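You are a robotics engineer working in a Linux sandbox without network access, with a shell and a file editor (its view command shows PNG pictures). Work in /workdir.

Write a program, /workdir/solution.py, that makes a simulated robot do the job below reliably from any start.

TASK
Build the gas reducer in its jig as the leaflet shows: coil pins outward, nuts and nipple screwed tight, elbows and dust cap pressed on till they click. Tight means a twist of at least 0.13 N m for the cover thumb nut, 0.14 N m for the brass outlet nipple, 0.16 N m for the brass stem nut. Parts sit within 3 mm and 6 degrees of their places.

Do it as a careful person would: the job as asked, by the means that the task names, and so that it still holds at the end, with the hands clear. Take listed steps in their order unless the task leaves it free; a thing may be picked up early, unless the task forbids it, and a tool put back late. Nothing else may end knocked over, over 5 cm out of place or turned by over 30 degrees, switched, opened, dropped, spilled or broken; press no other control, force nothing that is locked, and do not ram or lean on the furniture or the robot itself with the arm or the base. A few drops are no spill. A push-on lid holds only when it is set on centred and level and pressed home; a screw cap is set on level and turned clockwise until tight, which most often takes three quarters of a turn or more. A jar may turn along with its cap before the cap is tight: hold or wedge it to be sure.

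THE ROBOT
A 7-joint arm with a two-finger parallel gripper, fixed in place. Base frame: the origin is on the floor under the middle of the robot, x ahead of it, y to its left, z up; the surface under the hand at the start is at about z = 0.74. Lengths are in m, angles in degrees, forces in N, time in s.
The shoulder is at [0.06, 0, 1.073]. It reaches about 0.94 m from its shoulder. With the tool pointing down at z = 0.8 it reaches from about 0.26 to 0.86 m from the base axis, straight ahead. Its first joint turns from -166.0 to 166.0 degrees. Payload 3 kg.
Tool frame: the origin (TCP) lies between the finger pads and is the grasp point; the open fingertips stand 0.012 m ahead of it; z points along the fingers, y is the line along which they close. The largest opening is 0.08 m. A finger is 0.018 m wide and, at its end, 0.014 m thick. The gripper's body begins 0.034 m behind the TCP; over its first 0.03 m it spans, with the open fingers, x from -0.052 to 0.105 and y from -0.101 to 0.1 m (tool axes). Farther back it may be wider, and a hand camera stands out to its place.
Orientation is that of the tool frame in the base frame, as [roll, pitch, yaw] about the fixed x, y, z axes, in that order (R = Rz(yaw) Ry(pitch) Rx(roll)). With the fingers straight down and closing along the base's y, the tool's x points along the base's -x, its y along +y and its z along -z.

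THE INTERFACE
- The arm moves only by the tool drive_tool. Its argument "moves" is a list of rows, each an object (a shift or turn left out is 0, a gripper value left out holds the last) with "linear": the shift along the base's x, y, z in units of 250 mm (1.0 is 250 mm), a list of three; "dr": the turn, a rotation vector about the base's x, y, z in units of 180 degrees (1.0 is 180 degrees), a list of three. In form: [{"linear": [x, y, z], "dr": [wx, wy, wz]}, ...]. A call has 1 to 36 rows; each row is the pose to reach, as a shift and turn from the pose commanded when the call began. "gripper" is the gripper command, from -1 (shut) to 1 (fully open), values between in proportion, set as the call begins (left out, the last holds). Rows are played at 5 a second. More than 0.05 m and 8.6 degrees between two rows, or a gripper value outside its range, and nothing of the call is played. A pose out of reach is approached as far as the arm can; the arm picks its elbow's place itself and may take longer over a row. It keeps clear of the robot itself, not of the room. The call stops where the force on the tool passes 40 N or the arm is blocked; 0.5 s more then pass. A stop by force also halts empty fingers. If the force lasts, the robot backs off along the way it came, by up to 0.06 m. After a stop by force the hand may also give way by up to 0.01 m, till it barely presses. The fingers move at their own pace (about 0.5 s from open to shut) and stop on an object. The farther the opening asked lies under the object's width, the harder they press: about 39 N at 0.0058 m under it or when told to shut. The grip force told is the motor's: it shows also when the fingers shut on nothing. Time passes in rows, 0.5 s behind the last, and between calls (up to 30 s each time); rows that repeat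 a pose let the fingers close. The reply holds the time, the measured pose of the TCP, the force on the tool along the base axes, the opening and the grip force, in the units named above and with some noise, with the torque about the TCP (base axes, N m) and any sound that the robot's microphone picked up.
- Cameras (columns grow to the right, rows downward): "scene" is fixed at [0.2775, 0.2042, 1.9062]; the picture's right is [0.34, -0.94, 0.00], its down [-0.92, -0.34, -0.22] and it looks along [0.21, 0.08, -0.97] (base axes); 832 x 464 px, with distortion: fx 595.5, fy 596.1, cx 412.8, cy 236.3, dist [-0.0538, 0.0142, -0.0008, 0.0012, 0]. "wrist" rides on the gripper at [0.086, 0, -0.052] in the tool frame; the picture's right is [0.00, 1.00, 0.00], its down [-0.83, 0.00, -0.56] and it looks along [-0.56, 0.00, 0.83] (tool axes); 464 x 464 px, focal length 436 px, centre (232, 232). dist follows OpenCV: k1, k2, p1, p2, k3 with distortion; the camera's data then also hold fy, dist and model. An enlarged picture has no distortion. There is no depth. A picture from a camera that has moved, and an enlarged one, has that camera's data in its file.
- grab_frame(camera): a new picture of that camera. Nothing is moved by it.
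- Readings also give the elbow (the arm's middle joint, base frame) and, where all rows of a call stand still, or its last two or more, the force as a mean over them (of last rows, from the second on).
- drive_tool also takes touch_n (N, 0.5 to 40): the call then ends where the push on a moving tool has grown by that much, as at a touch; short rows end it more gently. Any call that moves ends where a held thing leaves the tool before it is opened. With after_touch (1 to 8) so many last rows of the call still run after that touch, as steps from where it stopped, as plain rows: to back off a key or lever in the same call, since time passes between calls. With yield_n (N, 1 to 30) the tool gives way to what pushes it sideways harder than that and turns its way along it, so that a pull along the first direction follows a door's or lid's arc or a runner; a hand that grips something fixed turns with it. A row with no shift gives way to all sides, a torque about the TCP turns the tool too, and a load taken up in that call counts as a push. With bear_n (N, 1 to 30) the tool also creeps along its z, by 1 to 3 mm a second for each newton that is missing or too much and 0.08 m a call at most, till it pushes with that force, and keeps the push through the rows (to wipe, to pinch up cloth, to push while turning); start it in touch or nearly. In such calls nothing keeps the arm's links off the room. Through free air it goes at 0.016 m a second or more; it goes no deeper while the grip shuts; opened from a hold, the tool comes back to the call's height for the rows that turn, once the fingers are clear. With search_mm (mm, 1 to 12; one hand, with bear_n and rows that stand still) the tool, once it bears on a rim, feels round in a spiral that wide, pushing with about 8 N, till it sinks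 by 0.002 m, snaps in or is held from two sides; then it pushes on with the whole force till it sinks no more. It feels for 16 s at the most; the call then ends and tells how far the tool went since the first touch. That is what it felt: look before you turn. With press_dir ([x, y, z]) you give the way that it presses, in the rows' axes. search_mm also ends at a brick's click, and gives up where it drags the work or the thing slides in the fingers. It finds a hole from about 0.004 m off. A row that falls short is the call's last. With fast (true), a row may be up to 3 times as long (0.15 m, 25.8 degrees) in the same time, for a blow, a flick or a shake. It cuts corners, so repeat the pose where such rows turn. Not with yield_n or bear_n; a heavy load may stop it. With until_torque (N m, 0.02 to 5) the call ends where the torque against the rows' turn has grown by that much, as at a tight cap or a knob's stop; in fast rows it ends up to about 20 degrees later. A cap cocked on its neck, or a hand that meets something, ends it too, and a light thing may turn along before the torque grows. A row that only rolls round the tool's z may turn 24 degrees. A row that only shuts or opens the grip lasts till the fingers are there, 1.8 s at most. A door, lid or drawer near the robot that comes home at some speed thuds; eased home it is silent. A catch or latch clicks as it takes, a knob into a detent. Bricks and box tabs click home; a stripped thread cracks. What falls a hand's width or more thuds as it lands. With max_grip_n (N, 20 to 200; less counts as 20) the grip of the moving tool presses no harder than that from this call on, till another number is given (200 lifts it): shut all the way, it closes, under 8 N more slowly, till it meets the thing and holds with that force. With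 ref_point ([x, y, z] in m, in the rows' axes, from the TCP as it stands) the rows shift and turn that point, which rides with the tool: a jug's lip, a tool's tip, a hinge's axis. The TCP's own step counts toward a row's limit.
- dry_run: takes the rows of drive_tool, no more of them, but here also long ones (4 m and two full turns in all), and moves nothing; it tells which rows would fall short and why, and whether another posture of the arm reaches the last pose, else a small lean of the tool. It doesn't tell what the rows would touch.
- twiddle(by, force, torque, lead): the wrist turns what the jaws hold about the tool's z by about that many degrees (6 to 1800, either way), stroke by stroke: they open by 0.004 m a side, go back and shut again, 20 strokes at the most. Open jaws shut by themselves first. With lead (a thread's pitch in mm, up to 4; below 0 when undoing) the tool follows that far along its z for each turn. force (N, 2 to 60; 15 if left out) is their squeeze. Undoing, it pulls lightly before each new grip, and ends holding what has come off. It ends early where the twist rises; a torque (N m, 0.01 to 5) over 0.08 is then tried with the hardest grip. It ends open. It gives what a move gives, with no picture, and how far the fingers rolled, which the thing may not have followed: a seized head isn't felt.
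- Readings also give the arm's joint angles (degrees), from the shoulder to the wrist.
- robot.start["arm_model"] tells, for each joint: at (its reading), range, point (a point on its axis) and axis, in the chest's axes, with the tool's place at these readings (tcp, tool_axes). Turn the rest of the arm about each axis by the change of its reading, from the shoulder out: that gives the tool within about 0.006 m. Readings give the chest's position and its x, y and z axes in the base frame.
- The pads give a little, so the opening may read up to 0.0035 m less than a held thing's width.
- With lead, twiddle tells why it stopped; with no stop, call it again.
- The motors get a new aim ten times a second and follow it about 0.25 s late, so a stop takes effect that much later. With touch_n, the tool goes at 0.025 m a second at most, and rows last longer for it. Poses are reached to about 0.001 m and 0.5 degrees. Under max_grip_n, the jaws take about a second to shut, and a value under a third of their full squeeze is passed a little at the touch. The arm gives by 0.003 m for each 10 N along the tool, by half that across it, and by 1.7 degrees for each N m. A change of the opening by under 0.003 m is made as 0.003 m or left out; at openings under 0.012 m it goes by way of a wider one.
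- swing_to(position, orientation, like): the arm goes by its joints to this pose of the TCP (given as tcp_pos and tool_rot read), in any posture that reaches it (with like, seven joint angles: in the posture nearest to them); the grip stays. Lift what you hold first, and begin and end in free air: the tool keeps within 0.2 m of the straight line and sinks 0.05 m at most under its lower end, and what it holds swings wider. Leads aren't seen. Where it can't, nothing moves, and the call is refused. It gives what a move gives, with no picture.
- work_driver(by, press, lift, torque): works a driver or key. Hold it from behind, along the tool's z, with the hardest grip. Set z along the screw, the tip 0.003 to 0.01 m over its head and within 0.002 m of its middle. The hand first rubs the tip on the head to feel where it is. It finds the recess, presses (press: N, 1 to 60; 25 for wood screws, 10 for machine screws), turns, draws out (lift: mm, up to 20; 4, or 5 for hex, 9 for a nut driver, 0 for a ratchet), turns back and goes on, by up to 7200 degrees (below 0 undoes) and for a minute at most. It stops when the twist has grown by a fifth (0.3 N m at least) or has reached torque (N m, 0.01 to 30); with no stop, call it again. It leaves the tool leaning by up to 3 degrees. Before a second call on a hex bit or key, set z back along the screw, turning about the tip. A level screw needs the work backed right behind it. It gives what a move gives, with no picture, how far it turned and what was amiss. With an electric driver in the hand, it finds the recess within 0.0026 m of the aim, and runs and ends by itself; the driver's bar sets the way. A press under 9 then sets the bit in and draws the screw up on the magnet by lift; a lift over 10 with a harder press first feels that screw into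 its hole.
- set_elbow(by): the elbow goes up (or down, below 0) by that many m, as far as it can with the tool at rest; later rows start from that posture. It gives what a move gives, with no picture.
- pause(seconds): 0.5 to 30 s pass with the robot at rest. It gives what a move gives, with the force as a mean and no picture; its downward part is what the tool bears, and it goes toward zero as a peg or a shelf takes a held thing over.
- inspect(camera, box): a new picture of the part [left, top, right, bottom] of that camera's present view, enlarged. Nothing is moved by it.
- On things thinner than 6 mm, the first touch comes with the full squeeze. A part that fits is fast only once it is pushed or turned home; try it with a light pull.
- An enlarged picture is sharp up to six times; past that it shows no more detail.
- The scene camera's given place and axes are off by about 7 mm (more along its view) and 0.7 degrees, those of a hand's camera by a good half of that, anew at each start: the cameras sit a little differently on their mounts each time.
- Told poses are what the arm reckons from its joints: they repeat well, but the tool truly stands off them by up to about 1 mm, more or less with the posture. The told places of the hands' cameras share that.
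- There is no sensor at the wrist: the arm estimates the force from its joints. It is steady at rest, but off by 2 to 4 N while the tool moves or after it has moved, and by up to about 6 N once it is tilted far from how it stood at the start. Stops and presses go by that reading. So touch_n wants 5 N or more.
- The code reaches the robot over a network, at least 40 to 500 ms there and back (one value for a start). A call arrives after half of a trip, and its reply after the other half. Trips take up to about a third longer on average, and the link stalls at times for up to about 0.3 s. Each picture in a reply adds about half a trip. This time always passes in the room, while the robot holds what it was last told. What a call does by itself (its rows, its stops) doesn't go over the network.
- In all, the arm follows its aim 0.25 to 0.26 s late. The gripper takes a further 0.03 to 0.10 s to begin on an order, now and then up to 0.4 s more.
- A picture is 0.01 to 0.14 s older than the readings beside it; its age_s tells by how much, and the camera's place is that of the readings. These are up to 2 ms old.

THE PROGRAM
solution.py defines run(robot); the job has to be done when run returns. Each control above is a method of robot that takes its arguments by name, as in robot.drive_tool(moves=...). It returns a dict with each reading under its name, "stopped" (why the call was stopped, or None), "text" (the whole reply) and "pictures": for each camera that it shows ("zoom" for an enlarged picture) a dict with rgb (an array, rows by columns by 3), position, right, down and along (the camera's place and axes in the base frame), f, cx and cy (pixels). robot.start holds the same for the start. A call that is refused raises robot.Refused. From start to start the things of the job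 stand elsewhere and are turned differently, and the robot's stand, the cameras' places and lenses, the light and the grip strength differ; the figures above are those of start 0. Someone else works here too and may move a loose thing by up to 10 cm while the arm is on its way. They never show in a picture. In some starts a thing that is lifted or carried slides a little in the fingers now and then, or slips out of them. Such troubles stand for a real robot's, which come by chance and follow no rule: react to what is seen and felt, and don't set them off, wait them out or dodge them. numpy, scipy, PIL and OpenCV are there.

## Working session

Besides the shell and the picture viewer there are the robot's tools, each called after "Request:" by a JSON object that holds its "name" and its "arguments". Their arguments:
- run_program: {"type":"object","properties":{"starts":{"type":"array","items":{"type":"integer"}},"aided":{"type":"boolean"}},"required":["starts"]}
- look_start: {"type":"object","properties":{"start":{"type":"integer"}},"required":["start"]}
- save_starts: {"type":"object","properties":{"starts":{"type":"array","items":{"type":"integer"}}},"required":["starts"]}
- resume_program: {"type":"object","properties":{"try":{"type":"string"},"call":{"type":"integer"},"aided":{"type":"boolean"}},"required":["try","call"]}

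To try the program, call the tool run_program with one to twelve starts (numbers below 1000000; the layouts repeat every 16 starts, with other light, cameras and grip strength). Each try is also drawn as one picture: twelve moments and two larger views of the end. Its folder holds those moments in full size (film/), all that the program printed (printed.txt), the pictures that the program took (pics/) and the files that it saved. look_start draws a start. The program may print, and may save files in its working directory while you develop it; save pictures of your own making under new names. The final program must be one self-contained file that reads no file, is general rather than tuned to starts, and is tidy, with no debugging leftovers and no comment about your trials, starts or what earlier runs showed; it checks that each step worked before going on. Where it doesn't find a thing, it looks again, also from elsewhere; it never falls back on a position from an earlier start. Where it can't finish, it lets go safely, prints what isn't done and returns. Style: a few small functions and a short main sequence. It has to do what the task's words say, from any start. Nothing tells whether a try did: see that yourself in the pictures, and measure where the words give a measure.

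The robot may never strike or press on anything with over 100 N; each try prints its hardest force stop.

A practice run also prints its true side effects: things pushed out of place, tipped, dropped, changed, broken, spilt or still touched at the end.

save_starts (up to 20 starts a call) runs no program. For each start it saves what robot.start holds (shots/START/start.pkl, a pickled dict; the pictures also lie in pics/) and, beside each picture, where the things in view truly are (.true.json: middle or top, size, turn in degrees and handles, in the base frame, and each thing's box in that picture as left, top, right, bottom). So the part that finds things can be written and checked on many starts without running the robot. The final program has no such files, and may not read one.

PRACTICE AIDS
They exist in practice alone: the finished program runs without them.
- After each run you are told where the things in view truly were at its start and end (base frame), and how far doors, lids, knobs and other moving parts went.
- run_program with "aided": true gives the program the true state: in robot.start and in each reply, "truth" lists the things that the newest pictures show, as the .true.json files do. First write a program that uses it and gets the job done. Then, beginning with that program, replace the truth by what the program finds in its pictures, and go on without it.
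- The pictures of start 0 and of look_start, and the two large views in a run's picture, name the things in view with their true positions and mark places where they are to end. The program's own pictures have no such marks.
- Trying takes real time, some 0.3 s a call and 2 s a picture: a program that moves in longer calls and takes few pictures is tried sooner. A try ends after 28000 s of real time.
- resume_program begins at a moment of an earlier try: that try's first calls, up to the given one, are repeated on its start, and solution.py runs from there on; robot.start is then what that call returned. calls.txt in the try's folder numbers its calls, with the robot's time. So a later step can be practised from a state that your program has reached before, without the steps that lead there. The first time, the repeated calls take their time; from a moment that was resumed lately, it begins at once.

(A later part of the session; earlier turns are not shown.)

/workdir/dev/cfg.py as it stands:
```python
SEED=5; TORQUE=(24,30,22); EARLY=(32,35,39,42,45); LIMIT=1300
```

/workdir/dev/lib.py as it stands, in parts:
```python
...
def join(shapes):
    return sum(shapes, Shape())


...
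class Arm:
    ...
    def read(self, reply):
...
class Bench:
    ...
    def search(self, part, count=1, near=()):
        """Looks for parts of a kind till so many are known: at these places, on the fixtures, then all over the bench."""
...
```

Request:
{"name": "run_program", "arguments": {"starts": [24,30,22,32,35,39,42,45,33,36,40,47]}}

```text
start 24: the program ran to its end; ended at 735 s after 239 calls; force stops 0; side effects: none; picture: runs/022_start24/film.png
truly, at the start (base frame, m): brass valve seat middle [0.749, 0.295, 0.749], turned -33.0 degrees; narrow lever spring middle [0.666, 0.387, 0.749], turned 121.0 degrees; rocker lever middle [0.697, -0.18, 0.746], turned 138.0 degrees; lugged cover gasket middle [0.265, 0.398, 0.753], turned -36.0 degrees; main diaphragm middle [0.408, 0.525, 0.748], turned 130.0 degrees; wide cover spring middle [0.593, 0.055, 0.75], turned 159.0 degrees; domed cover middle [0.19, 0.64, 0.754], turned -6.0 degrees; copper outlet washer middle [0.666, 0.171, 0.77], turned -45.0 degrees; gauze inlet strainer middle [0.535, 0.02, 0.755], turned -10.0 degrees; blue reducer coil middle [0.309, 0.265, 0.76], turned 80.0 degrees; steel coil washer middle [0.704, 0.134, 0.77], turned -45.0 degrees; cover thumb nut middle [0.512, 0.106, 0.748], turned 36.0 degrees; cover thumb nut middle [0.805, 0.285, 0.748], turned -174.0 degrees; cover thumb nut middle [0.79, 0.234, 0.748], turned -19.0 degrees; cover thumb nut middle [0.898, 0.049, 0.748], turned -51.0 degrees; water elbow middle [0.452, 0.136, 0.75], turned 42.0 degrees
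truly, at the end (base frame, m): brass valve seat middle [0.749, 0.295, 0.749], turned -33.0 degrees; narrow lever spring middle [0.666, 0.387, 0.749], turned 121.0 degrees; rocker lever middle [0.697, -0.18, 0.746], turned 138.0 degrees; lugged cover gasket middle [0.265, 0.398, 0.753], turned -36.0 degrees; main diaphragm middle [0.408, 0.525, 0.748], turned 130.0 degrees; wide cover spring middle [0.593, 0.055, 0.75], turned 159.0 degrees; domed cover middle [0.19, 0.64, 0.754], turned -6.0 degrees; copper outlet washer middle [0.46, 0.249, 0.787], turned -47.0 degrees; gauze inlet strainer middle [0.535, 0.02, 0.755], turned -10.0 degrees; blue reducer coil middle [0.455, 0.394, 0.806], turned -137.0 degrees; steel coil washer middle [0.459, 0.39, 0.826], turned -53.0 degrees; cover thumb nut middle [0.512, 0.106, 0.748], turned 36.0 degrees; cover thumb nut middle [0.805, 0.285, 0.748], turned -174.0 degrees; cover thumb nut middle [0.79, 0.234, 0.748], turned -19.0 degrees; cover thumb nut middle [0.898, 0.049, 0.748], turned -51.0 degrees; water elbow middle [0.452, 0.136, 0.75], turned 42.0 degrees

start 30: the program ran to its end; ended at 808 s after 261 calls; force stops 0; side effects: none; picture: runs/022_start30/film.png
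truly, at the start (base frame, m): brass valve seat middle [0.689, -0.179, 0.749], turned -129.0 degrees; narrow lever spring middle [0.646, 0.025, 0.749], turned -84.0 degrees; rocker lever middle [0.56, 0.076, 0.746], turned -42.0 degrees; lugged cover gasket middle [0.22, 0.331, 0.753], turned -37.0 degrees; main diaphragm middle [0.348, 0.489, 0.748], turned -31.0 degrees; wide cover spring middle [0.455, 0.019, 0.75], turned 169.0 degrees; domed cover middle [0.145, 0.676, 0.754], turned 144.0 degrees; copper outlet washer middle [0.631, 0.136, 0.77], turned -45.0 degrees; gauze inlet strainer middle [0.745, -0.135, 0.755], turned 153.0 degrees; blue reducer coil middle [0.603, -0.008, 0.76], turned -152.0 degrees; steel coil washer middle [0.668, 0.099, 0.77], turned -45.0 degrees; cover thumb nut middle [0.425, 0.109, 0.748], turned 140.0 degrees; cover thumb nut middle [0.49, 0.055, 0.748], turned 67.0 degrees; cover thumb nut middle [0.883, 0.164, 0.748], turned 144.0 degrees; cover thumb nut middle [0.646, -0.11, 0.748], turned 124.0 degrees; water elbow middle [0.818, -0.084, 0.75], turned 166.0 degrees
truly, at the end (base frame, m): brass valve seat middle [0.689, -0.179, 0.749], turned -129.0 degrees; narrow lever spring middle [0.646, 0.025, 0.749], turned -84.0 degrees; rocker lever middle [0.56, 0.076, 0.746], turned -42.0 degrees; lugged cover gasket middle [0.22, 0.331, 0.753], turned -37.0 degrees; main diaphragm middle [0.348, 0.489, 0.748], turned -31.0 degrees; wide cover spring middle [0.455, 0.019, 0.75], turned 169.0 degrees; domed cover middle [0.145, 0.676, 0.754], turned 144.0 degrees; copper outlet washer middle [0.427, 0.213, 0.787], turned -47.0 degrees; gauze inlet strainer middle [0.745, -0.135, 0.755], turned 153.0 degrees; blue reducer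 coil middle [0.42, 0.359, 0.806], turned -135.0 degrees; steel coil washer middle [0.424, 0.354, 0.826], turned 135.0 degrees; cover thumb nut middle [0.425, 0.109, 0.748], turned 140.0 degrees; cover thumb nut middle [0.49, 0.055, 0.748], turned 67.0 degrees; cover thumb nut middle [0.883, 0.164, 0.748], turned 144.0 degrees; cover thumb nut middle [0.646, -0.11, 0.748], turned 124.0 degrees; water elbow middle [0.818, -0.084, 0.75], turned 166.0 degrees

start 22: the program ran to its end; ended at 795 s after 246 calls; force stops 1, the hardest at 40 N; side effects: none; picture: runs/022_start22/film.png
truly, at the start (base frame, m): brass valve seat middle [0.723, 0.033, 0.749], turned 48.0 degrees; narrow lever spring middle [0.305, 0.374, 0.749], turned 159.0 degrees; rocker lever middle [0.427, 0.185, 0.746], turned -38.0 degrees; lugged cover gasket middle [0.197, 0.53, 0.753], turned -25.0 degrees; main diaphragm middle [0.381, 0.633, 0.748], turned -62.0 degrees; wide cover spring middle [0.342, 0.335, 0.75], turned 35.0 degrees; domed cover middle [0.233, 0.777, 0.754], turned 44.0 degrees; copper outlet washer middle [0.631, 0.277, 0.77], turned -45.0 degrees; gauze inlet strainer middle [0.774, 0.054, 0.755], turned -10.0 degrees; blue reducer coil middle [0.649, 0.465, 0.76], turned -152.0 degrees; steel coil washer middle [0.668, 0.24, 0.77], turned -45.0 degrees; cover thumb nut middle [0.322, 0.296, 0.748], turned 100.0 degrees; cover thumb nut middle [0.504, 0.198, 0.748], turned 3.0 degrees; cover thumb nut middle [0.541, 0.221, 0.748], turned -165.0 degrees; cover thumb nut middle [0.4, 0.261, 0.748], turned 126.0 degrees; water elbow middle [0.581, 0.141, 0.75], turned 91.0 degrees
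truly, at the end (base frame, m): brass valve seat middle [0.723, 0.033, 0.749], turned 48.0 degrees; narrow lever spring middle [0.305, 0.374, 0.749], turned 159.0 degrees; rocker lever middle [0.427, 0.185, 0.746], turned -38.0 degrees; lugged cover gasket middle [0.197, 0.53, 0.753], turned -25.0 degrees; main diaphragm middle [0.381, 0.633, 0.748], turned -62.0 degrees; wide cover spring middle [0.342, 0.335, 0.75], turned 35.0 degrees; domed cover middle [0.233, 0.777, 0.754], turned 44.0 degrees; copper outlet washer middle [0.425, 0.355, 0.787], turned -38.0 degrees; gauze inlet strainer middle [0.774, 0.054, 0.755], turned -10.0 degrees; blue reducer coil middle [0.419, 0.5, 0.806], turned -136.0 degrees; steel coil washer middle [0.423, 0.497, 0.826], turned -41.0 degrees; cover thumb nut middle [0.322, 0.296, 0.748], turned 100.0 degrees; cover thumb nut middle [0.504, 0.198, 0.748], turned 3.0 degrees; cover thumb nut middle [0.541, 0.221, 0.748], turned -165.0 degrees; cover thumb nut middle [0.4, 0.261, 0.748], turned 126.0 degrees; water elbow middle [0.581, 0.141, 0.75], turned 91.0 degrees

start 32: the program ran to its end; ended at 1940 s after 756 calls; force stops 1, the hardest at 40 N; side effects: none; picture: runs/022_start32/film.png
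truly, at the start (base frame, m): brass valve seat middle [0.69, -0.011, 0.749], turned 5.0 degrees; narrow lever spring middle [0.505, 0.212, 0.749], turned 69.0 degrees; rocker lever middle [0.606, 0.079, 0.746], turned 160.0 degrees; lugged cover gasket middle [0.221, 0.484, 0.753], turned -35.0 degrees; main diaphragm middle [0.341, 0.605, 0.748], turned -48.0 degrees; wide cover spring middle [0.541, 0.25, 0.75], turned 120.0 degrees; domed cover middle [0.163, 0.707, 0.754], turned -62.0 degrees; copper outlet washer middle [0.637, 0.266, 0.77], turned -44.0 degrees; gauze inlet strainer middle [0.654, 0.421, 0.746], turned 135.0 degrees; blue reducer coil middle [0.455, 0.168, 0.76], turned -83.0 degrees; steel coil washer middle [0.675, 0.23, 0.77], turned -44.0 degrees; cover thumb nut middle [0.39, 0.231, 0.748], turned 50.0 degrees; cover thumb nut middle [0.76, -0.052, 0.748], turned -18.0 degrees; cover thumb nut middle [0.707, 0.059, 0.748], turned 162.0 degrees; cover thumb nut middle [0.553, 0.161, 0.748], turned 99.0 degrees; water elbow middle [0.868, 0.289, 0.75], turned -54.0 degrees
truly, at the end (base frame, m): lugged cover gasket middle [0.494, 0.425, 0.797], turned -45.0 degrees; main diaphragm middle [0.494, 0.424, 0.805], turned -45.0 degrees; wide cover spring middle [0.493, 0.425, 0.811], turned -99.0 degrees; domed cover middle [0.395, 0.516, 0.804], turned -29.0 degrees; copper outlet washer middle [0.637, 0.266, 0.77], turned -44.0 degrees; gauze inlet strainer middle [0.654, 0.421, 0.746], turned 135.0 degrees; blue reducer coil middle [0.454, 0.166, 0.76], turned -83.0 degrees; steel coil washer middle [0.675, 0.23, 0.77], turned -44.0 degrees; cover thumb nut middle [0.39, 0.231, 0.748], turned 50.0 degrees; cover thumb nut middle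 [0.76, -0.052, 0.748], turned -18.0 degrees; cover thumb nut middle [0.707, 0.059, 0.748], turned 162.0 degrees; cover thumb nut middle [0.553, 0.161, 0.748], turned 99.0 degrees; water elbow middle [0.868, 0.289, 0.75], turned -54.0 degrees; water elbow middle [0.845, 0.366, 0.75], turned -42.0 degrees; brass outlet nipple middle [0.363, 0.284, 0.749], turned 77.0 degrees; inlet dust cap middle [0.495, 0.113, 0.752], turned -25.0 degrees

start 35: the program ran to its end; ended at 1760 s after 1041 calls; force stops 0; side effects: none; picture: runs/022_start35/film.png
truly, at the start (base frame, m): brass valve seat middle [0.776, 0.214, 0.749], turned 148.0 degrees; narrow lever spring middle [0.553, 0.013, 0.749], turned -18.0 degrees; rocker lever middle [0.459, 0.165, 0.746], turned 17.0 degrees; lugged cover gasket middle [0.13, 0.49, 0.753], turned -40.0 degrees; main diaphragm middle [0.241, 0.631, 0.748], turned 46.0 degrees; wide cover spring middle [0.69, 0.099, 0.75], turned 52.0 degrees; domed cover middle [0.074, 0.703, 0.754], turned 30.0 degrees; copper outlet washer middle [0.56, 0.277, 0.77], turned -45.0 degrees; gauze inlet strainer middle [0.434, 0.077, 0.755], turned 18.0 degrees; blue reducer coil middle [0.573, 0.449, 0.76], turned 32.0 degrees; steel coil washer middle [0.597, 0.24, 0.77], turned -45.0 degrees; cover thumb nut middle [0.681, 0.037, 0.748], turned -60.0 degrees; cover thumb nut middle [0.18, 0.374, 0.748], turned 123.0 degrees; cover thumb nut middle [0.53, 0.076, 0.748], turned -81.0 degrees; cover thumb nut middle [0.345, 0.201, 0.748], turned -160.0 degrees; water elbow middle [0.501, 0.524, 0.75], turned 110.0 degrees
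truly, at the end (base frame, m): rocker lever middle [0.424, 0.424, 0.788], turned -45.0 degrees; lugged cover gasket middle [0.425, 0.424, 0.797], turned -45.0 degrees; main diaphragm middle [0.377, 0.52, 0.809], turned 50.0 degrees; wide cover spring middle [0.695, 0.454, 0.749], turned 75.0 degrees; domed cover middle [0.074, 0.703, 0.754], turned 30.0 degrees; copper outlet washer middle [0.56, 0.277, 0.77], turned -45.0 degrees; gauze inlet strainer middle [0.434, 0.077, 0.755], turned 18.0 degrees; blue reducer coil middle [0.573, 0.449, 0.76], turned 32.0 degrees; steel coil washer middle [0.597, 0.24, 0.77], turned -45.0 degrees; cover thumb nut middle [0.681, 0.037, 0.748], turned -60.0 degrees; cover thumb nut middle [0.18, 0.374, 0.748], turned 123.0 degrees; cover thumb nut middle [0.53, 0.076, 0.748], turned -81.0 degrees; cover thumb nut middle [0.345, 0.201, 0.748], turned -160.0 degrees; water elbow middle [0.501, 0.524, 0.75], turned 110.0 degrees; water elbow middle [0.585, 0.148, 0.75], turned 73.0 degrees; brass outlet nipple middle [0.616, 0.405, 0.749], turned 175.0 degrees

start 39: the program ran to its end; ended at 1358 s after 694 calls; force stops 0; side effects: none; picture: runs/022_start39/film.png
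truly, at the start (base frame, m): brass valve seat middle [0.442, -0.384, 0.749], turned 114.0 degrees; narrow lever spring middle [0.563, -0.344, 0.749], turned 103.0 degrees; rocker lever middle [0.727, 0.054, 0.746], turned 81.0 degrees; lugged cover gasket middle [0.474, 0.221, 0.753], turned -94.0 degrees; main diaphragm middle [0.675, 0.242, 0.748], turned -114.0 degrees; wide cover spring middle [0.451, -0.336, 0.75], turned 25.0 degrees; domed cover middle [0.583, 0.427, 0.754], turned 92.0 degrees; copper outlet washer middle [0.635, -0.188, 0.77], turned -92.0 degrees; gauze inlet strainer middle [0.362, -0.215, 0.755], turned -92.0 degrees; blue reducer coil middle [0.443, -0.267, 0.76], turned -131.0 degrees; steel coil washer middle [0.634, -0.241, 0.77], turned -92.0 degrees; cover thumb nut middle [0.505, -0.343, 0.748], turned -130.0 degrees; cover thumb nut middle [0.4, 0.005, 0.748], turned -106.0 degrees; cover thumb nut middle [0.375, -0.063, 0.748], turned -33.0 degrees; cover thumb nut middle [0.596, -0.451, 0.748], turned 35.0 degrees; water elbow middle [0.713, -0.061, 0.75], turned -21.0 degrees
truly, at the end (base frame, m): narrow lever spring middle [0.642, -0.147, 0.747], turned -22.0 degrees; lugged cover gasket middle [0.601, -0.002, 0.797], turned -90.0 degrees; main diaphragm middle [0.6, -0.001, 0.805], turned -90.0 degrees; wide cover spring middle [0.451, -0.336, 0.75], turned 25.0 degrees; domed cover middle [0.583, 0.427, 0.754], turned 92.0 degrees; copper outlet washer middle [0.635, -0.188, 0.77], turned -92.0 degrees; gauze inlet strainer middle [0.362, -0.215, 0.755], turned -92.0 degrees; blue reducer coil middle [0.443, -0.267, 0.76], turned -131.0 degrees; steel coil washer middle [0.634, -0.241, 0.77], turned -92.0 degrees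; cover thumb nut middle [0.505, -0.343, 0.748], turned -130.0 degrees; cover thumb nut middle [0.4, 0.005, 0.748], turned -106.0 degrees; cover thumb nut middle [0.375, -0.063, 0.748], turned -33.0 degrees; cover thumb nut middle [0.596, -0.451, 0.748], turned 35.0 degrees; water elbow middle [0.713, -0.061, 0.75], turned -21.0 degrees; water elbow middle [0.502, -0.407, 0.75], turned 142.0 degrees; brass outlet nipple middle [0.448, -0.179, 0.749], turned -100.0 degrees

start 42: the program ran to its end; ended at 1352 s after 560 calls; force stops 0; side effects: none; picture: runs/022_start42/film.png
truly, at the start (base frame, m): brass valve seat middle [0.747, 0.151, 0.749], turned 24.0 degrees; narrow lever spring middle [0.716, 0.359, 0.749], turned 119.0 degrees; rocker lever middle [0.492, 0.3, 0.746], turned 140.0 degrees; lugged cover gasket middle [0.158, 0.568, 0.753], turned -39.0 degrees; main diaphragm middle [0.276, 0.725, 0.748], turned -48.0 degrees; wide cover spring middle [0.335, 0.346, 0.75], turned 41.0 degrees; domed cover middle [0.152, 0.823, 0.754], turned 47.0 degrees; copper outlet washer middle [0.558, 0.321, 0.77], turned -42.0 degrees; gauze inlet strainer middle [0.56, 0.199, 0.755], turned -41.0 degrees; blue reducer coil middle [0.277, 0.326, 0.76], turned -156.0 degrees; steel coil washer middle [0.598, 0.285, 0.77], turned -42.0 degrees; cover thumb nut middle [0.539, 0.105, 0.748], turned 20.0 degrees; cover thumb nut middle [0.571, 0.496, 0.748], turned -86.0 degrees; cover thumb nut middle [0.618, 0.446, 0.748], turned 120.0 degrees; cover thumb nut middle [0.507, 0.205, 0.748], turned 17.0 degrees; water elbow middle [0.797, 0.249, 0.75], turned 146.0 degrees
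truly, at the end (base frame, m): rocker lever middle [0.424, 0.495, 0.788], turned -45.0 degrees; lugged cover gasket middle [0.203, 0.564, 0.749], turned -40.0 degrees; main diaphragm middle [0.276, 0.725, 0.748], turned -48.0 degrees; wide cover spring middle [0.335, 0.346, 0.75], turned 41.0 degrees; domed cover middle [0.152, 0.823, 0.754], turned 47.0 degrees; copper outlet washer middle [0.559, 0.321, 0.77], turned -42.0 degrees; gauze inlet strainer middle [0.56, 0.199, 0.755], turned -41.0 degrees; blue reducer coil middle [0.277, 0.326, 0.76], turned -156.0 degrees; steel coil washer middle [0.598, 0.285, 0.77], turned -42.0 degrees; cover thumb nut middle [0.539, 0.105, 0.748], turned 20.0 degrees; cover thumb nut middle [0.571, 0.496, 0.748], turned -86.0 degrees; cover thumb nut middle [0.618, 0.446, 0.748], turned 120.0 degrees; cover thumb nut middle [0.507, 0.205, 0.748], turned 17.0 degrees; water elbow middle [0.797, 0.249, 0.75], turned 146.0 degrees; water elbow middle [0.389, 0.263, 0.75], turned -158.0 degrees; brass outlet nipple middle [0.621, 0.206, 0.749], turned -47.0 degrees

start 45: the program ran to its end; ended at 2777 s after 889 calls; force stops 0; side effects: none; picture: runs/022_start45/film.png
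truly, at the start (base frame, m): brass valve seat middle [0.61, 0.446, 0.749], turned -134.0 degrees; narrow lever spring middle [0.666, -0.013, 0.749], turned -82.0 degrees; lugged cover gasket middle [0.226, 0.503, 0.753], turned -49.0 degrees; main diaphragm middle [0.371, 0.622, 0.748], turned -58.0 degrees; wide cover spring middle [0.619, 0.0, 0.75], turned 8.0 degrees; domed cover middle [0.162, 0.696, 0.754], turned 25.0 degrees; copper outlet washer middle [0.631, 0.277, 0.77], turned -45.0 degrees; gauze inlet strainer middle [0.654, 0.177, 0.755], turned 92.0 degrees; blue reducer coil middle [0.421, 0.231, 0.76], turned 109.0 degrees; steel coil washer middle [0.668, 0.24, 0.77], turned -45.0 degrees; cover thumb nut middle [0.678, 0.143, 0.748], turned 22.0 degrees; cover thumb nut middle [0.59, 0.321, 0.748], turned -152.0 degrees; cover thumb nut middle [0.566, 0.265, 0.748], turned 143.0 degrees; cover thumb nut middle [0.739, 0.002, 0.748], turned -124.0 degrees; water elbow middle [0.603, 0.071, 0.75], turned -89.0 degrees; water elbow middle [0.791, 0.346, 0.75], turned 132.0 degrees
truly, at the end (base frame, m): brass valve seat middle [0.543, 0.416, 0.772], turned 119.0 degrees; rocker lever middle [0.496, 0.424, 0.788], turned -45.0 degrees; lugged cover gasket middle [0.384, 0.496, 0.771], turned -30.0 degrees; main diaphragm middle [0.371, 0.622, 0.748], turned -58.0 degrees; wide cover spring middle [0.619, 0.0, 0.75], turned 8.0 degrees; domed cover middle [0.162, 0.696, 0.754], turned 25.0 degrees; copper outlet washer middle [0.631, 0.277, 0.77], turned -45.0 degrees; gauze inlet strainer middle [0.654, 0.177, 0.755], turned 92.0 degrees; blue reducer coil middle [0.425, 0.232, 0.76], turned 111.0 degrees; steel coil washer middle [0.668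, 0.24, 0.77], turned -45.0 degrees; cover thumb nut middle [0.678, 0.143, 0.748], turned 22.0 degrees; cover thumb nut middle [0.59, 0.321, 0.748], turned -152.0 degrees; cover thumb nut middle [0.566, 0.265, 0.748], turned 143.0 degrees; cover thumb nut middle [0.739, 0.002, 0.748], turned -124.0 degrees; water elbow middle [0.603, 0.071, 0.75], turned -89.0 degrees; water elbow middle [0.791, 0.346, 0.75], turned 132.0 degrees

start 33: the program ran to its end; ended at 1625 s after 750 calls; force stops 0; side effects: none; picture: runs/022_start33/film.png
truly, at the start (base frame, m): brass valve seat middle [0.714, -0.131, 0.749], turned -19.0 degrees; narrow lever spring middle [0.783, -0.095, 0.749], turned -62.0 degrees; rocker lever middle [0.485, -0.01, 0.746], turned -53.0 degrees; lugged cover gasket middle [0.222, 0.358, 0.753], turned -48.0 degrees; main diaphragm middle [0.357, 0.557, 0.748], turned 143.0 degrees; wide cover spring middle [0.351, 0.166, 0.75], turned 93.0 degrees; domed cover middle [0.085, 0.521, 0.754], turned 25.0 degrees; copper outlet washer middle [0.631, 0.136, 0.77], turned -45.0 degrees; gauze inlet strainer middle [0.6, 0.367, 0.755], turned 103.0 degrees; blue reducer coil middle [0.275, 0.217, 0.76], turned 69.0 degrees; steel coil washer middle [0.668, 0.099, 0.77], turned -45.0 degrees; cover thumb nut middle [0.717, -0.039, 0.748], turned 12.0 degrees; cover thumb nut middle [0.544, -0.069, 0.748], turned 35.0 degrees; cover thumb nut middle [0.434, 0.057, 0.748], turned 62.0 degrees; cover thumb nut middle [0.466, 0.084, 0.748], turned -166.0 degrees; water elbow middle [0.566, 0.111, 0.75], turned 125.0 degrees
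truly, at the end (base frame, m): brass valve seat middle [0.714, -0.131, 0.749], turned -19.0 degrees; narrow lever spring middle [0.783, -0.095, 0.749], turned -62.0 degrees; rocker lever middle [0.485, -0.01, 0.746], turned -53.0 degrees; lugged cover gasket middle [0.222, 0.358, 0.753], turned -48.0 degrees; wide cover spring middle [0.351, 0.166, 0.75], turned 93.0 degrees; domed cover middle [0.085, 0.521, 0.754], turned 25.0 degrees; copper outlet washer middle [0.425, 0.213, 0.787], turned 128.0 degrees; blue reducer coil middle [0.418, 0.359, 0.806], turned -136.0 degrees; steel coil washer middle [0.668, 0.098, 0.77], turned -45.0 degrees; cover thumb nut middle [0.717, -0.039, 0.748], turned 12.0 degrees; cover thumb nut middle [0.544, -0.069, 0.748], turned 35.0 degrees; cover thumb nut middle [0.434, 0.057, 0.748], turned 62.0 degrees; cover thumb nut middle [0.466, 0.084, 0.748], turned -166.0 degrees; water elbow middle [0.384, 0.237, 0.793], turned -45.0 degrees; water elbow middle [0.894, 0.104, 0.75], turned -166.0 degrees; brass outlet nipple middle [0.472, 0.2, 0.779], turned -125.0 degrees

start 36: the program ran to its end; ended at 1723 s after 825 calls; force stops 1, the hardest at 40 N; side effects: none; picture: runs/022_start36/film.png
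truly, at the start (base frame, m): brass valve seat middle [0.605, 0.474, 0.747], turned -42.0 degrees; narrow lever spring middle [0.828, 0.071, 0.749], turned -78.0 degrees; rocker lever middle [0.786, -0.071, 0.746], turned 32.0 degrees; lugged cover gasket middle [0.226, 0.47, 0.753], turned -39.0 degrees; main diaphragm middle [0.389, 0.634, 0.748], turned -18.0 degrees; wide cover spring middle [0.887, 0.234, 0.75], turned -123.0 degrees; domed cover middle [0.205, 0.751, 0.754], turned 108.0 degrees; copper outlet washer middle [0.666, 0.242, 0.77], turned -45.0 degrees; gauze inlet strainer middle [0.687, 0.136, 0.755], turned 124.0 degrees; blue reducer coil middle [0.738, 0.367, 0.76], turned -46.0 degrees; steel coil washer middle [0.704, 0.204, 0.77], turned -45.0 degrees; cover thumb nut middle [0.729, -0.134, 0.748], turned 37.0 degrees; cover thumb nut middle [0.74, 0.062, 0.748], turned -133.0 degrees; cover thumb nut middle [0.537, 0.169, 0.748], turned 14.0 degrees; cover thumb nut middle [0.723, -0.046, 0.748], turned -94.0 degrees; water elbow middle [0.678, 0.008, 0.75], turned 100.0 degrees
truly, at the end (base frame, m): brass valve seat middle [0.605, 0.474, 0.747], turned -42.0 degrees; narrow lever spring middle [0.828, 0.071, 0.749], turned -78.0 degrees; rocker lever middle [0.786, -0.071, 0.746], turned 32.0 degrees; lugged cover gasket middle [0.226, 0.47, 0.753], turned -39.0 degrees; main diaphragm middle [0.389, 0.634, 0.748], turned -18.0 degrees; wide cover spring middle [0.887, 0.234, 0.75], turned -123.0 degrees; domed cover middle [0.205, 0.751, 0.754], turned 108.0 degrees; copper outlet washer middle [0.462, 0.32, 0.787], turned -46.0 degrees; blue reducer coil middle [0.547, 0.369, 0.784], turned 82.0 degrees; steel coil washer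 middle [0.706, 0.202, 0.77], turned -46.0 degrees; cover thumb nut middle [0.729, -0.134, 0.748], turned 37.0 degrees; cover thumb nut middle [0.74, 0.062, 0.748], turned -133.0 degrees; cover thumb nut middle [0.537, 0.169, 0.748], turned 14.0 degrees; cover thumb nut middle [0.723, -0.046, 0.748], turned -94.0 degrees; water elbow middle [0.787, 0.138, 0.77], turned -19.0 degrees; water elbow middle [0.42, 0.343, 0.793], turned -44.0 degrees

start 40: the program ran to its end; ended at 1335 s after 765 calls; force stops 0; side effects: none; picture: runs/022_start40/film.png
truly, at the start (base frame, m): brass valve seat middle [0.749, 0.295, 0.749], turned -33.0 degrees; narrow lever spring middle [0.666, 0.387, 0.749], turned 121.0 degrees; rocker lever middle [0.697, -0.18, 0.746], turned 138.0 degrees; lugged cover gasket middle [0.265, 0.398, 0.753], turned -36.0 degrees; main diaphragm middle [0.408, 0.525, 0.748], turned 130.0 degrees; wide cover spring middle [0.593, 0.055, 0.75], turned 159.0 degrees; domed cover middle [0.19, 0.64, 0.754], turned -6.0 degrees; copper outlet washer middle [0.666, 0.171, 0.77], turned -45.0 degrees; gauze inlet strainer middle [0.535, 0.02, 0.755], turned -10.0 degrees; blue reducer coil middle [0.309, 0.265, 0.76], turned 80.0 degrees; steel coil washer middle [0.704, 0.134, 0.77], turned -45.0 degrees; cover thumb nut middle [0.512, 0.106, 0.748], turned 36.0 degrees; cover thumb nut middle [0.805, 0.285, 0.748], turned -174.0 degrees; cover thumb nut middle [0.79, 0.234, 0.748], turned -19.0 degrees; cover thumb nut middle [0.898, 0.049, 0.748], turned -51.0 degrees; water elbow middle [0.452, 0.136, 0.75], turned 42.0 degrees
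truly, at the end (base frame, m): brass valve seat middle [0.749, 0.295, 0.749], turned -33.0 degrees; narrow lever spring middle [0.666, 0.387, 0.749], turned 121.0 degrees; rocker lever middle [0.697, -0.18, 0.746], turned 138.0 degrees; lugged cover gasket middle [0.265, 0.398, 0.753], turned -36.0 degrees; main diaphragm middle [0.408, 0.525, 0.748], turned 130.0 degrees; wide cover spring middle [0.594, 0.057, 0.75], turned 165.0 degrees; domed cover middle [0.19, 0.64, 0.754], turned -6.0 degrees; copper outlet washer middle [0.564, 0.231, 0.747], turned 45.0 degrees; blue reducer coil middle [0.309, 0.265, 0.76], turned 80.0 degrees; steel coil washer middle [0.704, 0.133, 0.77], turned -45.0 degrees; cover thumb nut middle [0.512, 0.106, 0.748], turned 36.0 degrees; cover thumb nut middle [0.805, 0.285, 0.748], turned -174.0 degrees; cover thumb nut middle [0.79, 0.234, 0.748], turned -19.0 degrees; cover thumb nut middle [0.898, 0.049, 0.748], turned -51.0 degrees; water elbow middle [0.673, 0.334, 0.761], turned 53.0 degrees; water elbow middle [0.42, 0.272, 0.793], turned -45.0 degrees

start 47: the program ran to its end; ended at 1604 s after 753 calls; force stops 0; side effects: none; picture: runs/022_start47/film.png
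truly, at the start (base frame, m): brass valve seat middle [0.585, 0.118, 0.749], turned -114.0 degrees; narrow lever spring middle [0.579, 0.052, 0.749], turned 52.0 degrees; rocker lever middle [0.491, 0.182, 0.746], turned -38.0 degrees; lugged cover gasket middle [0.084, 0.464, 0.753], turned -43.0 degrees; main diaphragm middle [0.265, 0.615, 0.748], turned -44.0 degrees; wide cover spring middle [0.579, 0.383, 0.75], turned -160.0 degrees; domed cover middle [0.089, 0.709, 0.754], turned 68.0 degrees; copper outlet washer middle [0.525, 0.242, 0.77], turned -45.0 degrees; gauze inlet strainer middle [0.615, 0.336, 0.755], turned -109.0 degrees; blue reducer coil middle [0.293, 0.237, 0.76], turned -128.0 degrees; steel coil washer middle [0.562, 0.205, 0.77], turned -45.0 degrees; cover thumb nut middle [0.162, 0.299, 0.748], turned 7.0 degrees; cover thumb nut middle [0.521, -0.001, 0.748], turned 87.0 degrees; cover thumb nut middle [0.438, 0.136, 0.748], turned 122.0 degrees; cover thumb nut middle [0.768, 0.101, 0.748], turned -145.0 degrees; water elbow middle [0.709, -0.058, 0.75], turned -90.0 degrees
truly, at the end (base frame, m): brass valve seat middle [0.585, 0.118, 0.749], turned -114.0 degrees; narrow lever spring middle [0.579, 0.052, 0.749], turned 52.0 degrees; rocker lever middle [0.491, 0.182, 0.746], turned -38.0 degrees; lugged cover gasket middle [0.084, 0.464, 0.753], turned -43.0 degrees; main diaphragm middle [0.265, 0.615, 0.748], turned -44.0 degrees; wide cover spring middle [0.579, 0.383, 0.75], turned -160.0 degrees; domed cover middle [0.089, 0.709, 0.754], turned 68.0 degrees; copper outlet washer middle [0.473, 0.257, 0.752], turned 134.0 degrees; blue reducer coil middle [0.312, 0.465, 0.806], turned -134.0 degrees; steel coil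 washer middle [0.562, 0.205, 0.77], turned -45.0 degrees; cover thumb nut middle [0.162, 0.299, 0.748], turned 7.0 degrees; cover thumb nut middle [0.521, -0.001, 0.748], turned 87.0 degrees; cover thumb nut middle [0.439, 0.137, 0.748], turned 122.0 degrees; cover thumb nut middle [0.768, 0.101, 0.748], turned -145.0 degrees; water elbow middle [0.278, 0.343, 0.793], turned -44.0 degrees; water elbow middle [0.462, 0.094, 0.75], turned -37.0 degrees
```

```bash
cd /workdir && cp -r src /tmp/src_022 && for s in 24 30 22; do grep -h "PROBE\|SCREW\|twidd" runs/022_start$s/log.txt | sed -e 's/ F \[[^]]*\]//' -e 's/ j \[[^]]*\]//' -e "s/, 'lead.*gap [0-9.]* [0-9.]*//" -e 's/stopped: the twist at the wrist rose to the torque asked for/TIGHT/' -e "s/ *#[0-9]* twidd {'by'://" -e 's/fingers rolled://' | cut -c1-260; done
```

```text
 1800, 'force': 15, 'torque': 0.24  1050.0 | strokes: 7
 1800, 'force': 15, 'torque': 0.24  871.0 | strokes: 7 | TIGHT
PROBE stem nut grip 35.8 0.0:0.12 0.0:0.11 0.9:0.13 1.9:0.16 2.8:0.18 3.8:0.25 4.8:0.21 6.0:0.19 6.8:0.14 7.7:0.18 8.7:0.14 9.9:0.17 11.6:0.21 14.0:0.26 15.7:0.24 17.9:0.17 19.7:0.14 22.1:0.16 23.8:0.14 25.9:0.05 26.0:0.01 open -0.12
 200, 'force': 60, 'torque': 0.24  2.0 | strokes: 2 | TIGHT
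 200, 'force': 15, 'torque': 0.24  32.0 | strokes: 2 | TIGHT
 1800, 'force': 15, 'torque': 0.21  1030.0 | strokes: 7
 1800, 'force': 15, 'torque': 0.21  442.0 | strokes: 5 | TIGHT
PROBE nipple grip 35.0 -0.1:0.01 -0.1:0.10 0.6:0.13 1.4:0.16 2.5:0.19 3.4:0.21 4.6:0.17 5.4:0.16 6.6:0.16 7.5:0.14 8.7:0.10 9.5:0.10 11.9:0.09 13.7:0.13 15.7:0.12 17.5:0.07 19.7:0.04 21.5:0.10 23.7:0.15 25.5:0.18 25.6:0.11 open 0.03
 200, 'force': 60, 'torque': 0.21  63.0 | strokes: 3 | TIGHT
 200, 'force': 15, 'torque': 0.21  200.0 | strokes: 3
 1800, 'force': 15, 'torque': 0.24  1010.0 | strokes: 7
 1800, 'force': 15, 'torque': 0.24  943.0 | strokes: 8 | TIGHT
PROBE stem nut grip 27.3 -0.1:0.14 -0.1:0.22 1.0:0.30 1.7:0.21 3.2:0.21 3.8:0.26 5.0:0.26 5.7:0.24 6.7:0.13 7.7:0.23 9.1:0.17 9.7:0.19 11.8:0.20 14.0:0.22 16.1:0.13 17.9:0.28 20.2:0.21 22.0:0.19 24.0:0.09 26.1:0.12 26.2:0.02 open 0.1
 200, 'force': 60, 'torque': 0.24  12.0 | strokes: 2 | TIGHT
 200, 'force': 15, 'torque': 0.24  200.0 | strokes: 4
 1800, 'force': 15, 'torque': 0.21  1150.0 | strokes: 7
 1800, 'force': 15, 'torque': 0.21  364.0 | strokes: 5 | TIGHT
PROBE nipple grip 27.3 0.0:-0.06 0.0:-0.04 0.9:0.09 1.9:0.09 2.8:0.12 4.0:0.07 4.9:0.05 6.0:0.07 6.9:0.04 8.1:0.06 8.9:0.04 9.9:0.06 11.9:0.09 14.0:0.05 16.0:0.09 17.9:-0.02 20.1:0.08 22.0:0.06 23.9:0.12 26.1:0.17 26.2:0.06 open 0.0
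 200, 'force': 60, 'torque': 0.21  121.0 | strokes: 3 | TIGHT
 200, 'force': 15, 'torque': 0.21  29.0 | strokes: 2 | TIGHT
 1800, 'force': 15, 'torque': 0.24  1010.0 | strokes: 7
 1800, 'force': 15, 'torque': 0.24  900.0 | strokes: 6
 1800, 'force': 15, 'torque': 0.24  56.0 | strokes: 2 | TIGHT
PROBE stem nut grip 36.9 0.0:0.21 0.0:0.17 0.7:0.24 1.7:0.24 2.7:0.29 3.6:0.19 4.6:0.17 5.8:0.26 6.6:0.29 7.4:0.32 8.6:0.31 9.7:0.45 11.3:0.47 13.5:0.30 15.7:0.36 17.5:0.34 19.6:0.48 21.5:0.27 23.4:0.47 25.7:0.33 25.8:0.15 open 0.1
 200, 'force': 60, 'torque': 0.24  0.0 | strokes: 2 | TIGHT
 200, 'force': 15, 'torque': 0.24  100.0 | strokes: 3 | TIGHT
 1800, 'force': 15, 'torque': 0.21  1140.0 | strokes: 7
 1800, 'force': 15, 'torque': 0.21  311.0 | strokes: 4 | TIGHT
PROBE nipple grip 37.1 0.0:0.04 -0.1:0.12 0.7:0.23 1.5:0.23 2.4:0.20 3.6:0.30 4.4:0.27 5.5:0.28 6.4:0.31 7.5:0.30 8.5:0.28 9.4:0.26 11.4:0.39 13.5:0.32 15.5:0.41 17.6:0.29 19.4:0.33 21.7:0.21 23.6:0.09 25.6:0.35 25.8:0.27 open 0.22
 200, 'force': 60, 'torque': 0.21  2.0 | strokes: 2 | TIGHT
 200, 'force': 15, 'torque': 0.21  200.0 | strokes: 4
```

```bash
cd /workdir && cat > dev/drops.py <<'EOF'
import sys,re,itertools
short={'injected slip':'DROP','is not where it was':'gone','fingers missed':'miss','met something':'met','cannot get at':'noway','slipped out':'slip','does not go in':'notin','does not lie in':'lie','did not stay':'nostay','has slid':'slid','arm was stopped':'stop'}
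for r in sys.argv[1:]:
    out=[]; ev=[]; first=None
    for i,l in enumerate(open(r+'/log.txt').read().split('\n')):
        if l.startswith('== plan') and first is None: first=i+1
        if l.startswith('== plan'): ev.append('P' if ' True ' in l else 'n' if 'NO WAY' in l else 'p')
        elif l.startswith('Trying'): ev.append(next((v for k,v in short.items() if k in l),l[18:50]))
        elif l.startswith(('DONE','FAILED')):
            e=' '.join(k+(str(n) if (n:=len(list(g)))>1 else '') for k,g in itertools.groupby(ev)); e=re.sub(r'((?:\S+ ){1,3}?)\1{2,}',r'(\1)* ',e)
            out.append((f'  L{first} {l[:70]}: {e}') if l.startswith('FAILED') or len(ev)>5 else None); ev=[]; first=None; 
        elif 'Error' in l: out.append(l[:150])
    print(r,len(out),'steps'); print('\n'.join(o for o in out if o))
EOF
python dev/drops.py runs/022_start{32,35,39,42,45,33,36,40,47} | cut -c1-200
```

```text
runs/022_start32 7 steps
  L25 DONE narrow spring 359.5: P stop P DROP p2 P
  L100 FAILED lever no lever is to be found: P DROP
  L226 FAILED cover no cover is to be found: P DROP
runs/022_start35 6 steps
  L58 FAILED valve seat the valve seat cannot be fitted: P DROP n noway n noway2 (n noway )* n noway
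  L229 FAILED diaphragm no diaphragm is to be found: P DROP
  L294 FAILED wide spring no wide spring is to be found: P DROP n noway n noway2 n noway
runs/022_start39 5 steps
  L27 FAILED narrow spring no narrow spring is to be found: P DROP n noway n noway2 n noway n gone
  L153 FAILED lever no lever is to be found: n P DROP
runs/022_start42 4 steps
  L59 DONE valve seat 470.4: P DROP n p2 P
  L139 FAILED gasket the gasket cannot be fitted: P DROP P met P miss noway (P miss )* P miss
runs/022_start45 4 steps
  L50 FAILED valve seat the valve seat cannot be fitted: P DROP n noway n noway2 (n noway )* n noway
  L206 FAILED gasket the gasket cannot be fitted: P DROP n noway n noway2 (n noway )* n noway
runs/022_start33 6 steps
  L95 FAILED nipple the nipple cannot be fitted: p2 P DROP n noway n noway2 (n noway )* n noway
  L240 DONE elbow 1226.6: n p DROP p2 P
  L285 DONE coil 1621.2: P DROP n p P3 DROP p P2 slip p slip p P2
runs/022_start36 6 steps
  L126 FAILED nipple no nipple is to be found: p DROP
  L142 DONE elbow 1141.7: p2 DROP p9 P
  L249 FAILED coil no coil is to be found: P DROP n gone
runs/022_start40 5 steps
  L25 DONE strainer 402.9: P DROP n2 p2 P
  L98 FAILED copper washer the copper washer cannot be fitted: P DROP n noway n noway2 (n noway )* n noway
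  L249 DONE dust cap 1015.0: P DROP n p P DROP n p3 P
  L359 DONE elbow 1330.8: p2 DROP p2 P
runs/022_start47 6 steps
  L59 FAILED copper washer no copper washer is to be found: P DROP
  L102 DONE dust cap 778.6: P DROP P DROP p P
  L212 DONE coil 1600.5: P DROP p DROP p2 P gone p P gone p2 P2
```

```bash
cd /workdir
grep -h -B1 "left the tool" runs/0{17,18,19,20,21,22}_start*/log.txt | grep "^    #" | python -c "
import sys,re,numpy as np
L=sys.stdin.read().split('\n'); P=lambda l:np.array(re.search(r't [\d.]+ \[([^]]*)\]',l).group(1).split(),float)
for a,b in zip(L,L[1:]):
    if 'left the tool' in b and 'gripper' in a: d=P(b)-P(a); print('(%.0f,%.0f)'%(np.hypot(*d[:2]),d[2]),end=' ')
"; echo; pick(){ sed -n "$2,\$p" runs/022_start$1/log.txt | sed -n '1,/FAILED/p' | grep -E "$3" | head -$4 | tail -1 | grep -o "m[0-9]\+" | head -1 | sed 's/m//' | xargs printf "runs/022_start$1/m%03d.jpg "; }; F="$(pick 32 100 changes 2)$(pick 32 226 changes 2)$(pick 35 58 'second|rec' 1)$(pick 35 229 changes 2)$(pick 35 294 'rec.*wide' 1)$(pick 39 27 'second|rec.*narrow' 1)$(pick 39 153 changes 2)$(pick 42 139 'rec.*gasket' 1)$(pick 45 50 'second' 1)$(pick 45 206 'second|rec.*gasket' 1)$(pick 33 95 second 1)$(pick 36 126 changes 1)$(pick 36 249 second 1)$(pick 40 98 'second|rec.*copper' 1)$(pick 47 59 'rec' 1)"; python - $F <<'EOF'
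import sys,cv2,numpy as np
ims=[]
for f in sys.argv[1:]:
    im=cv2.resize(cv2.imread(f)[:,:464],(340,340),interpolation=cv2.INTER_AREA); cv2.putText(im,f[14:16]+' '+f[-8:-4],(3,16),0,.55,(0,255,255),2); ims.append(im)
cv2.imwrite('/tmp/s.png',np.vstack([np.hstack(ims[i:i+5]) for i in (0,5,10)]))
EOF
```

```text
(30,96) (1,101) (1,20) (22,95) (1,167) (235,63) (94,64) (638,88) (209,73) (194,120) (14,120) (144,120) (5,113) (129,52) (1,91) (2,28) (308,20) (1,120) (59,100) (0,81) (179,53) (19,119) [ WARN:0@0.040] global loadsave.cpp:275 findDecoder imread_('runs/022_start35/m000.jpg'): can't open/read file: check file path/integrity
Traceback (most recent call last):
  File "<stdin>", line 4, in <module>
TypeError: 'NoneType' object is not subscriptable
```

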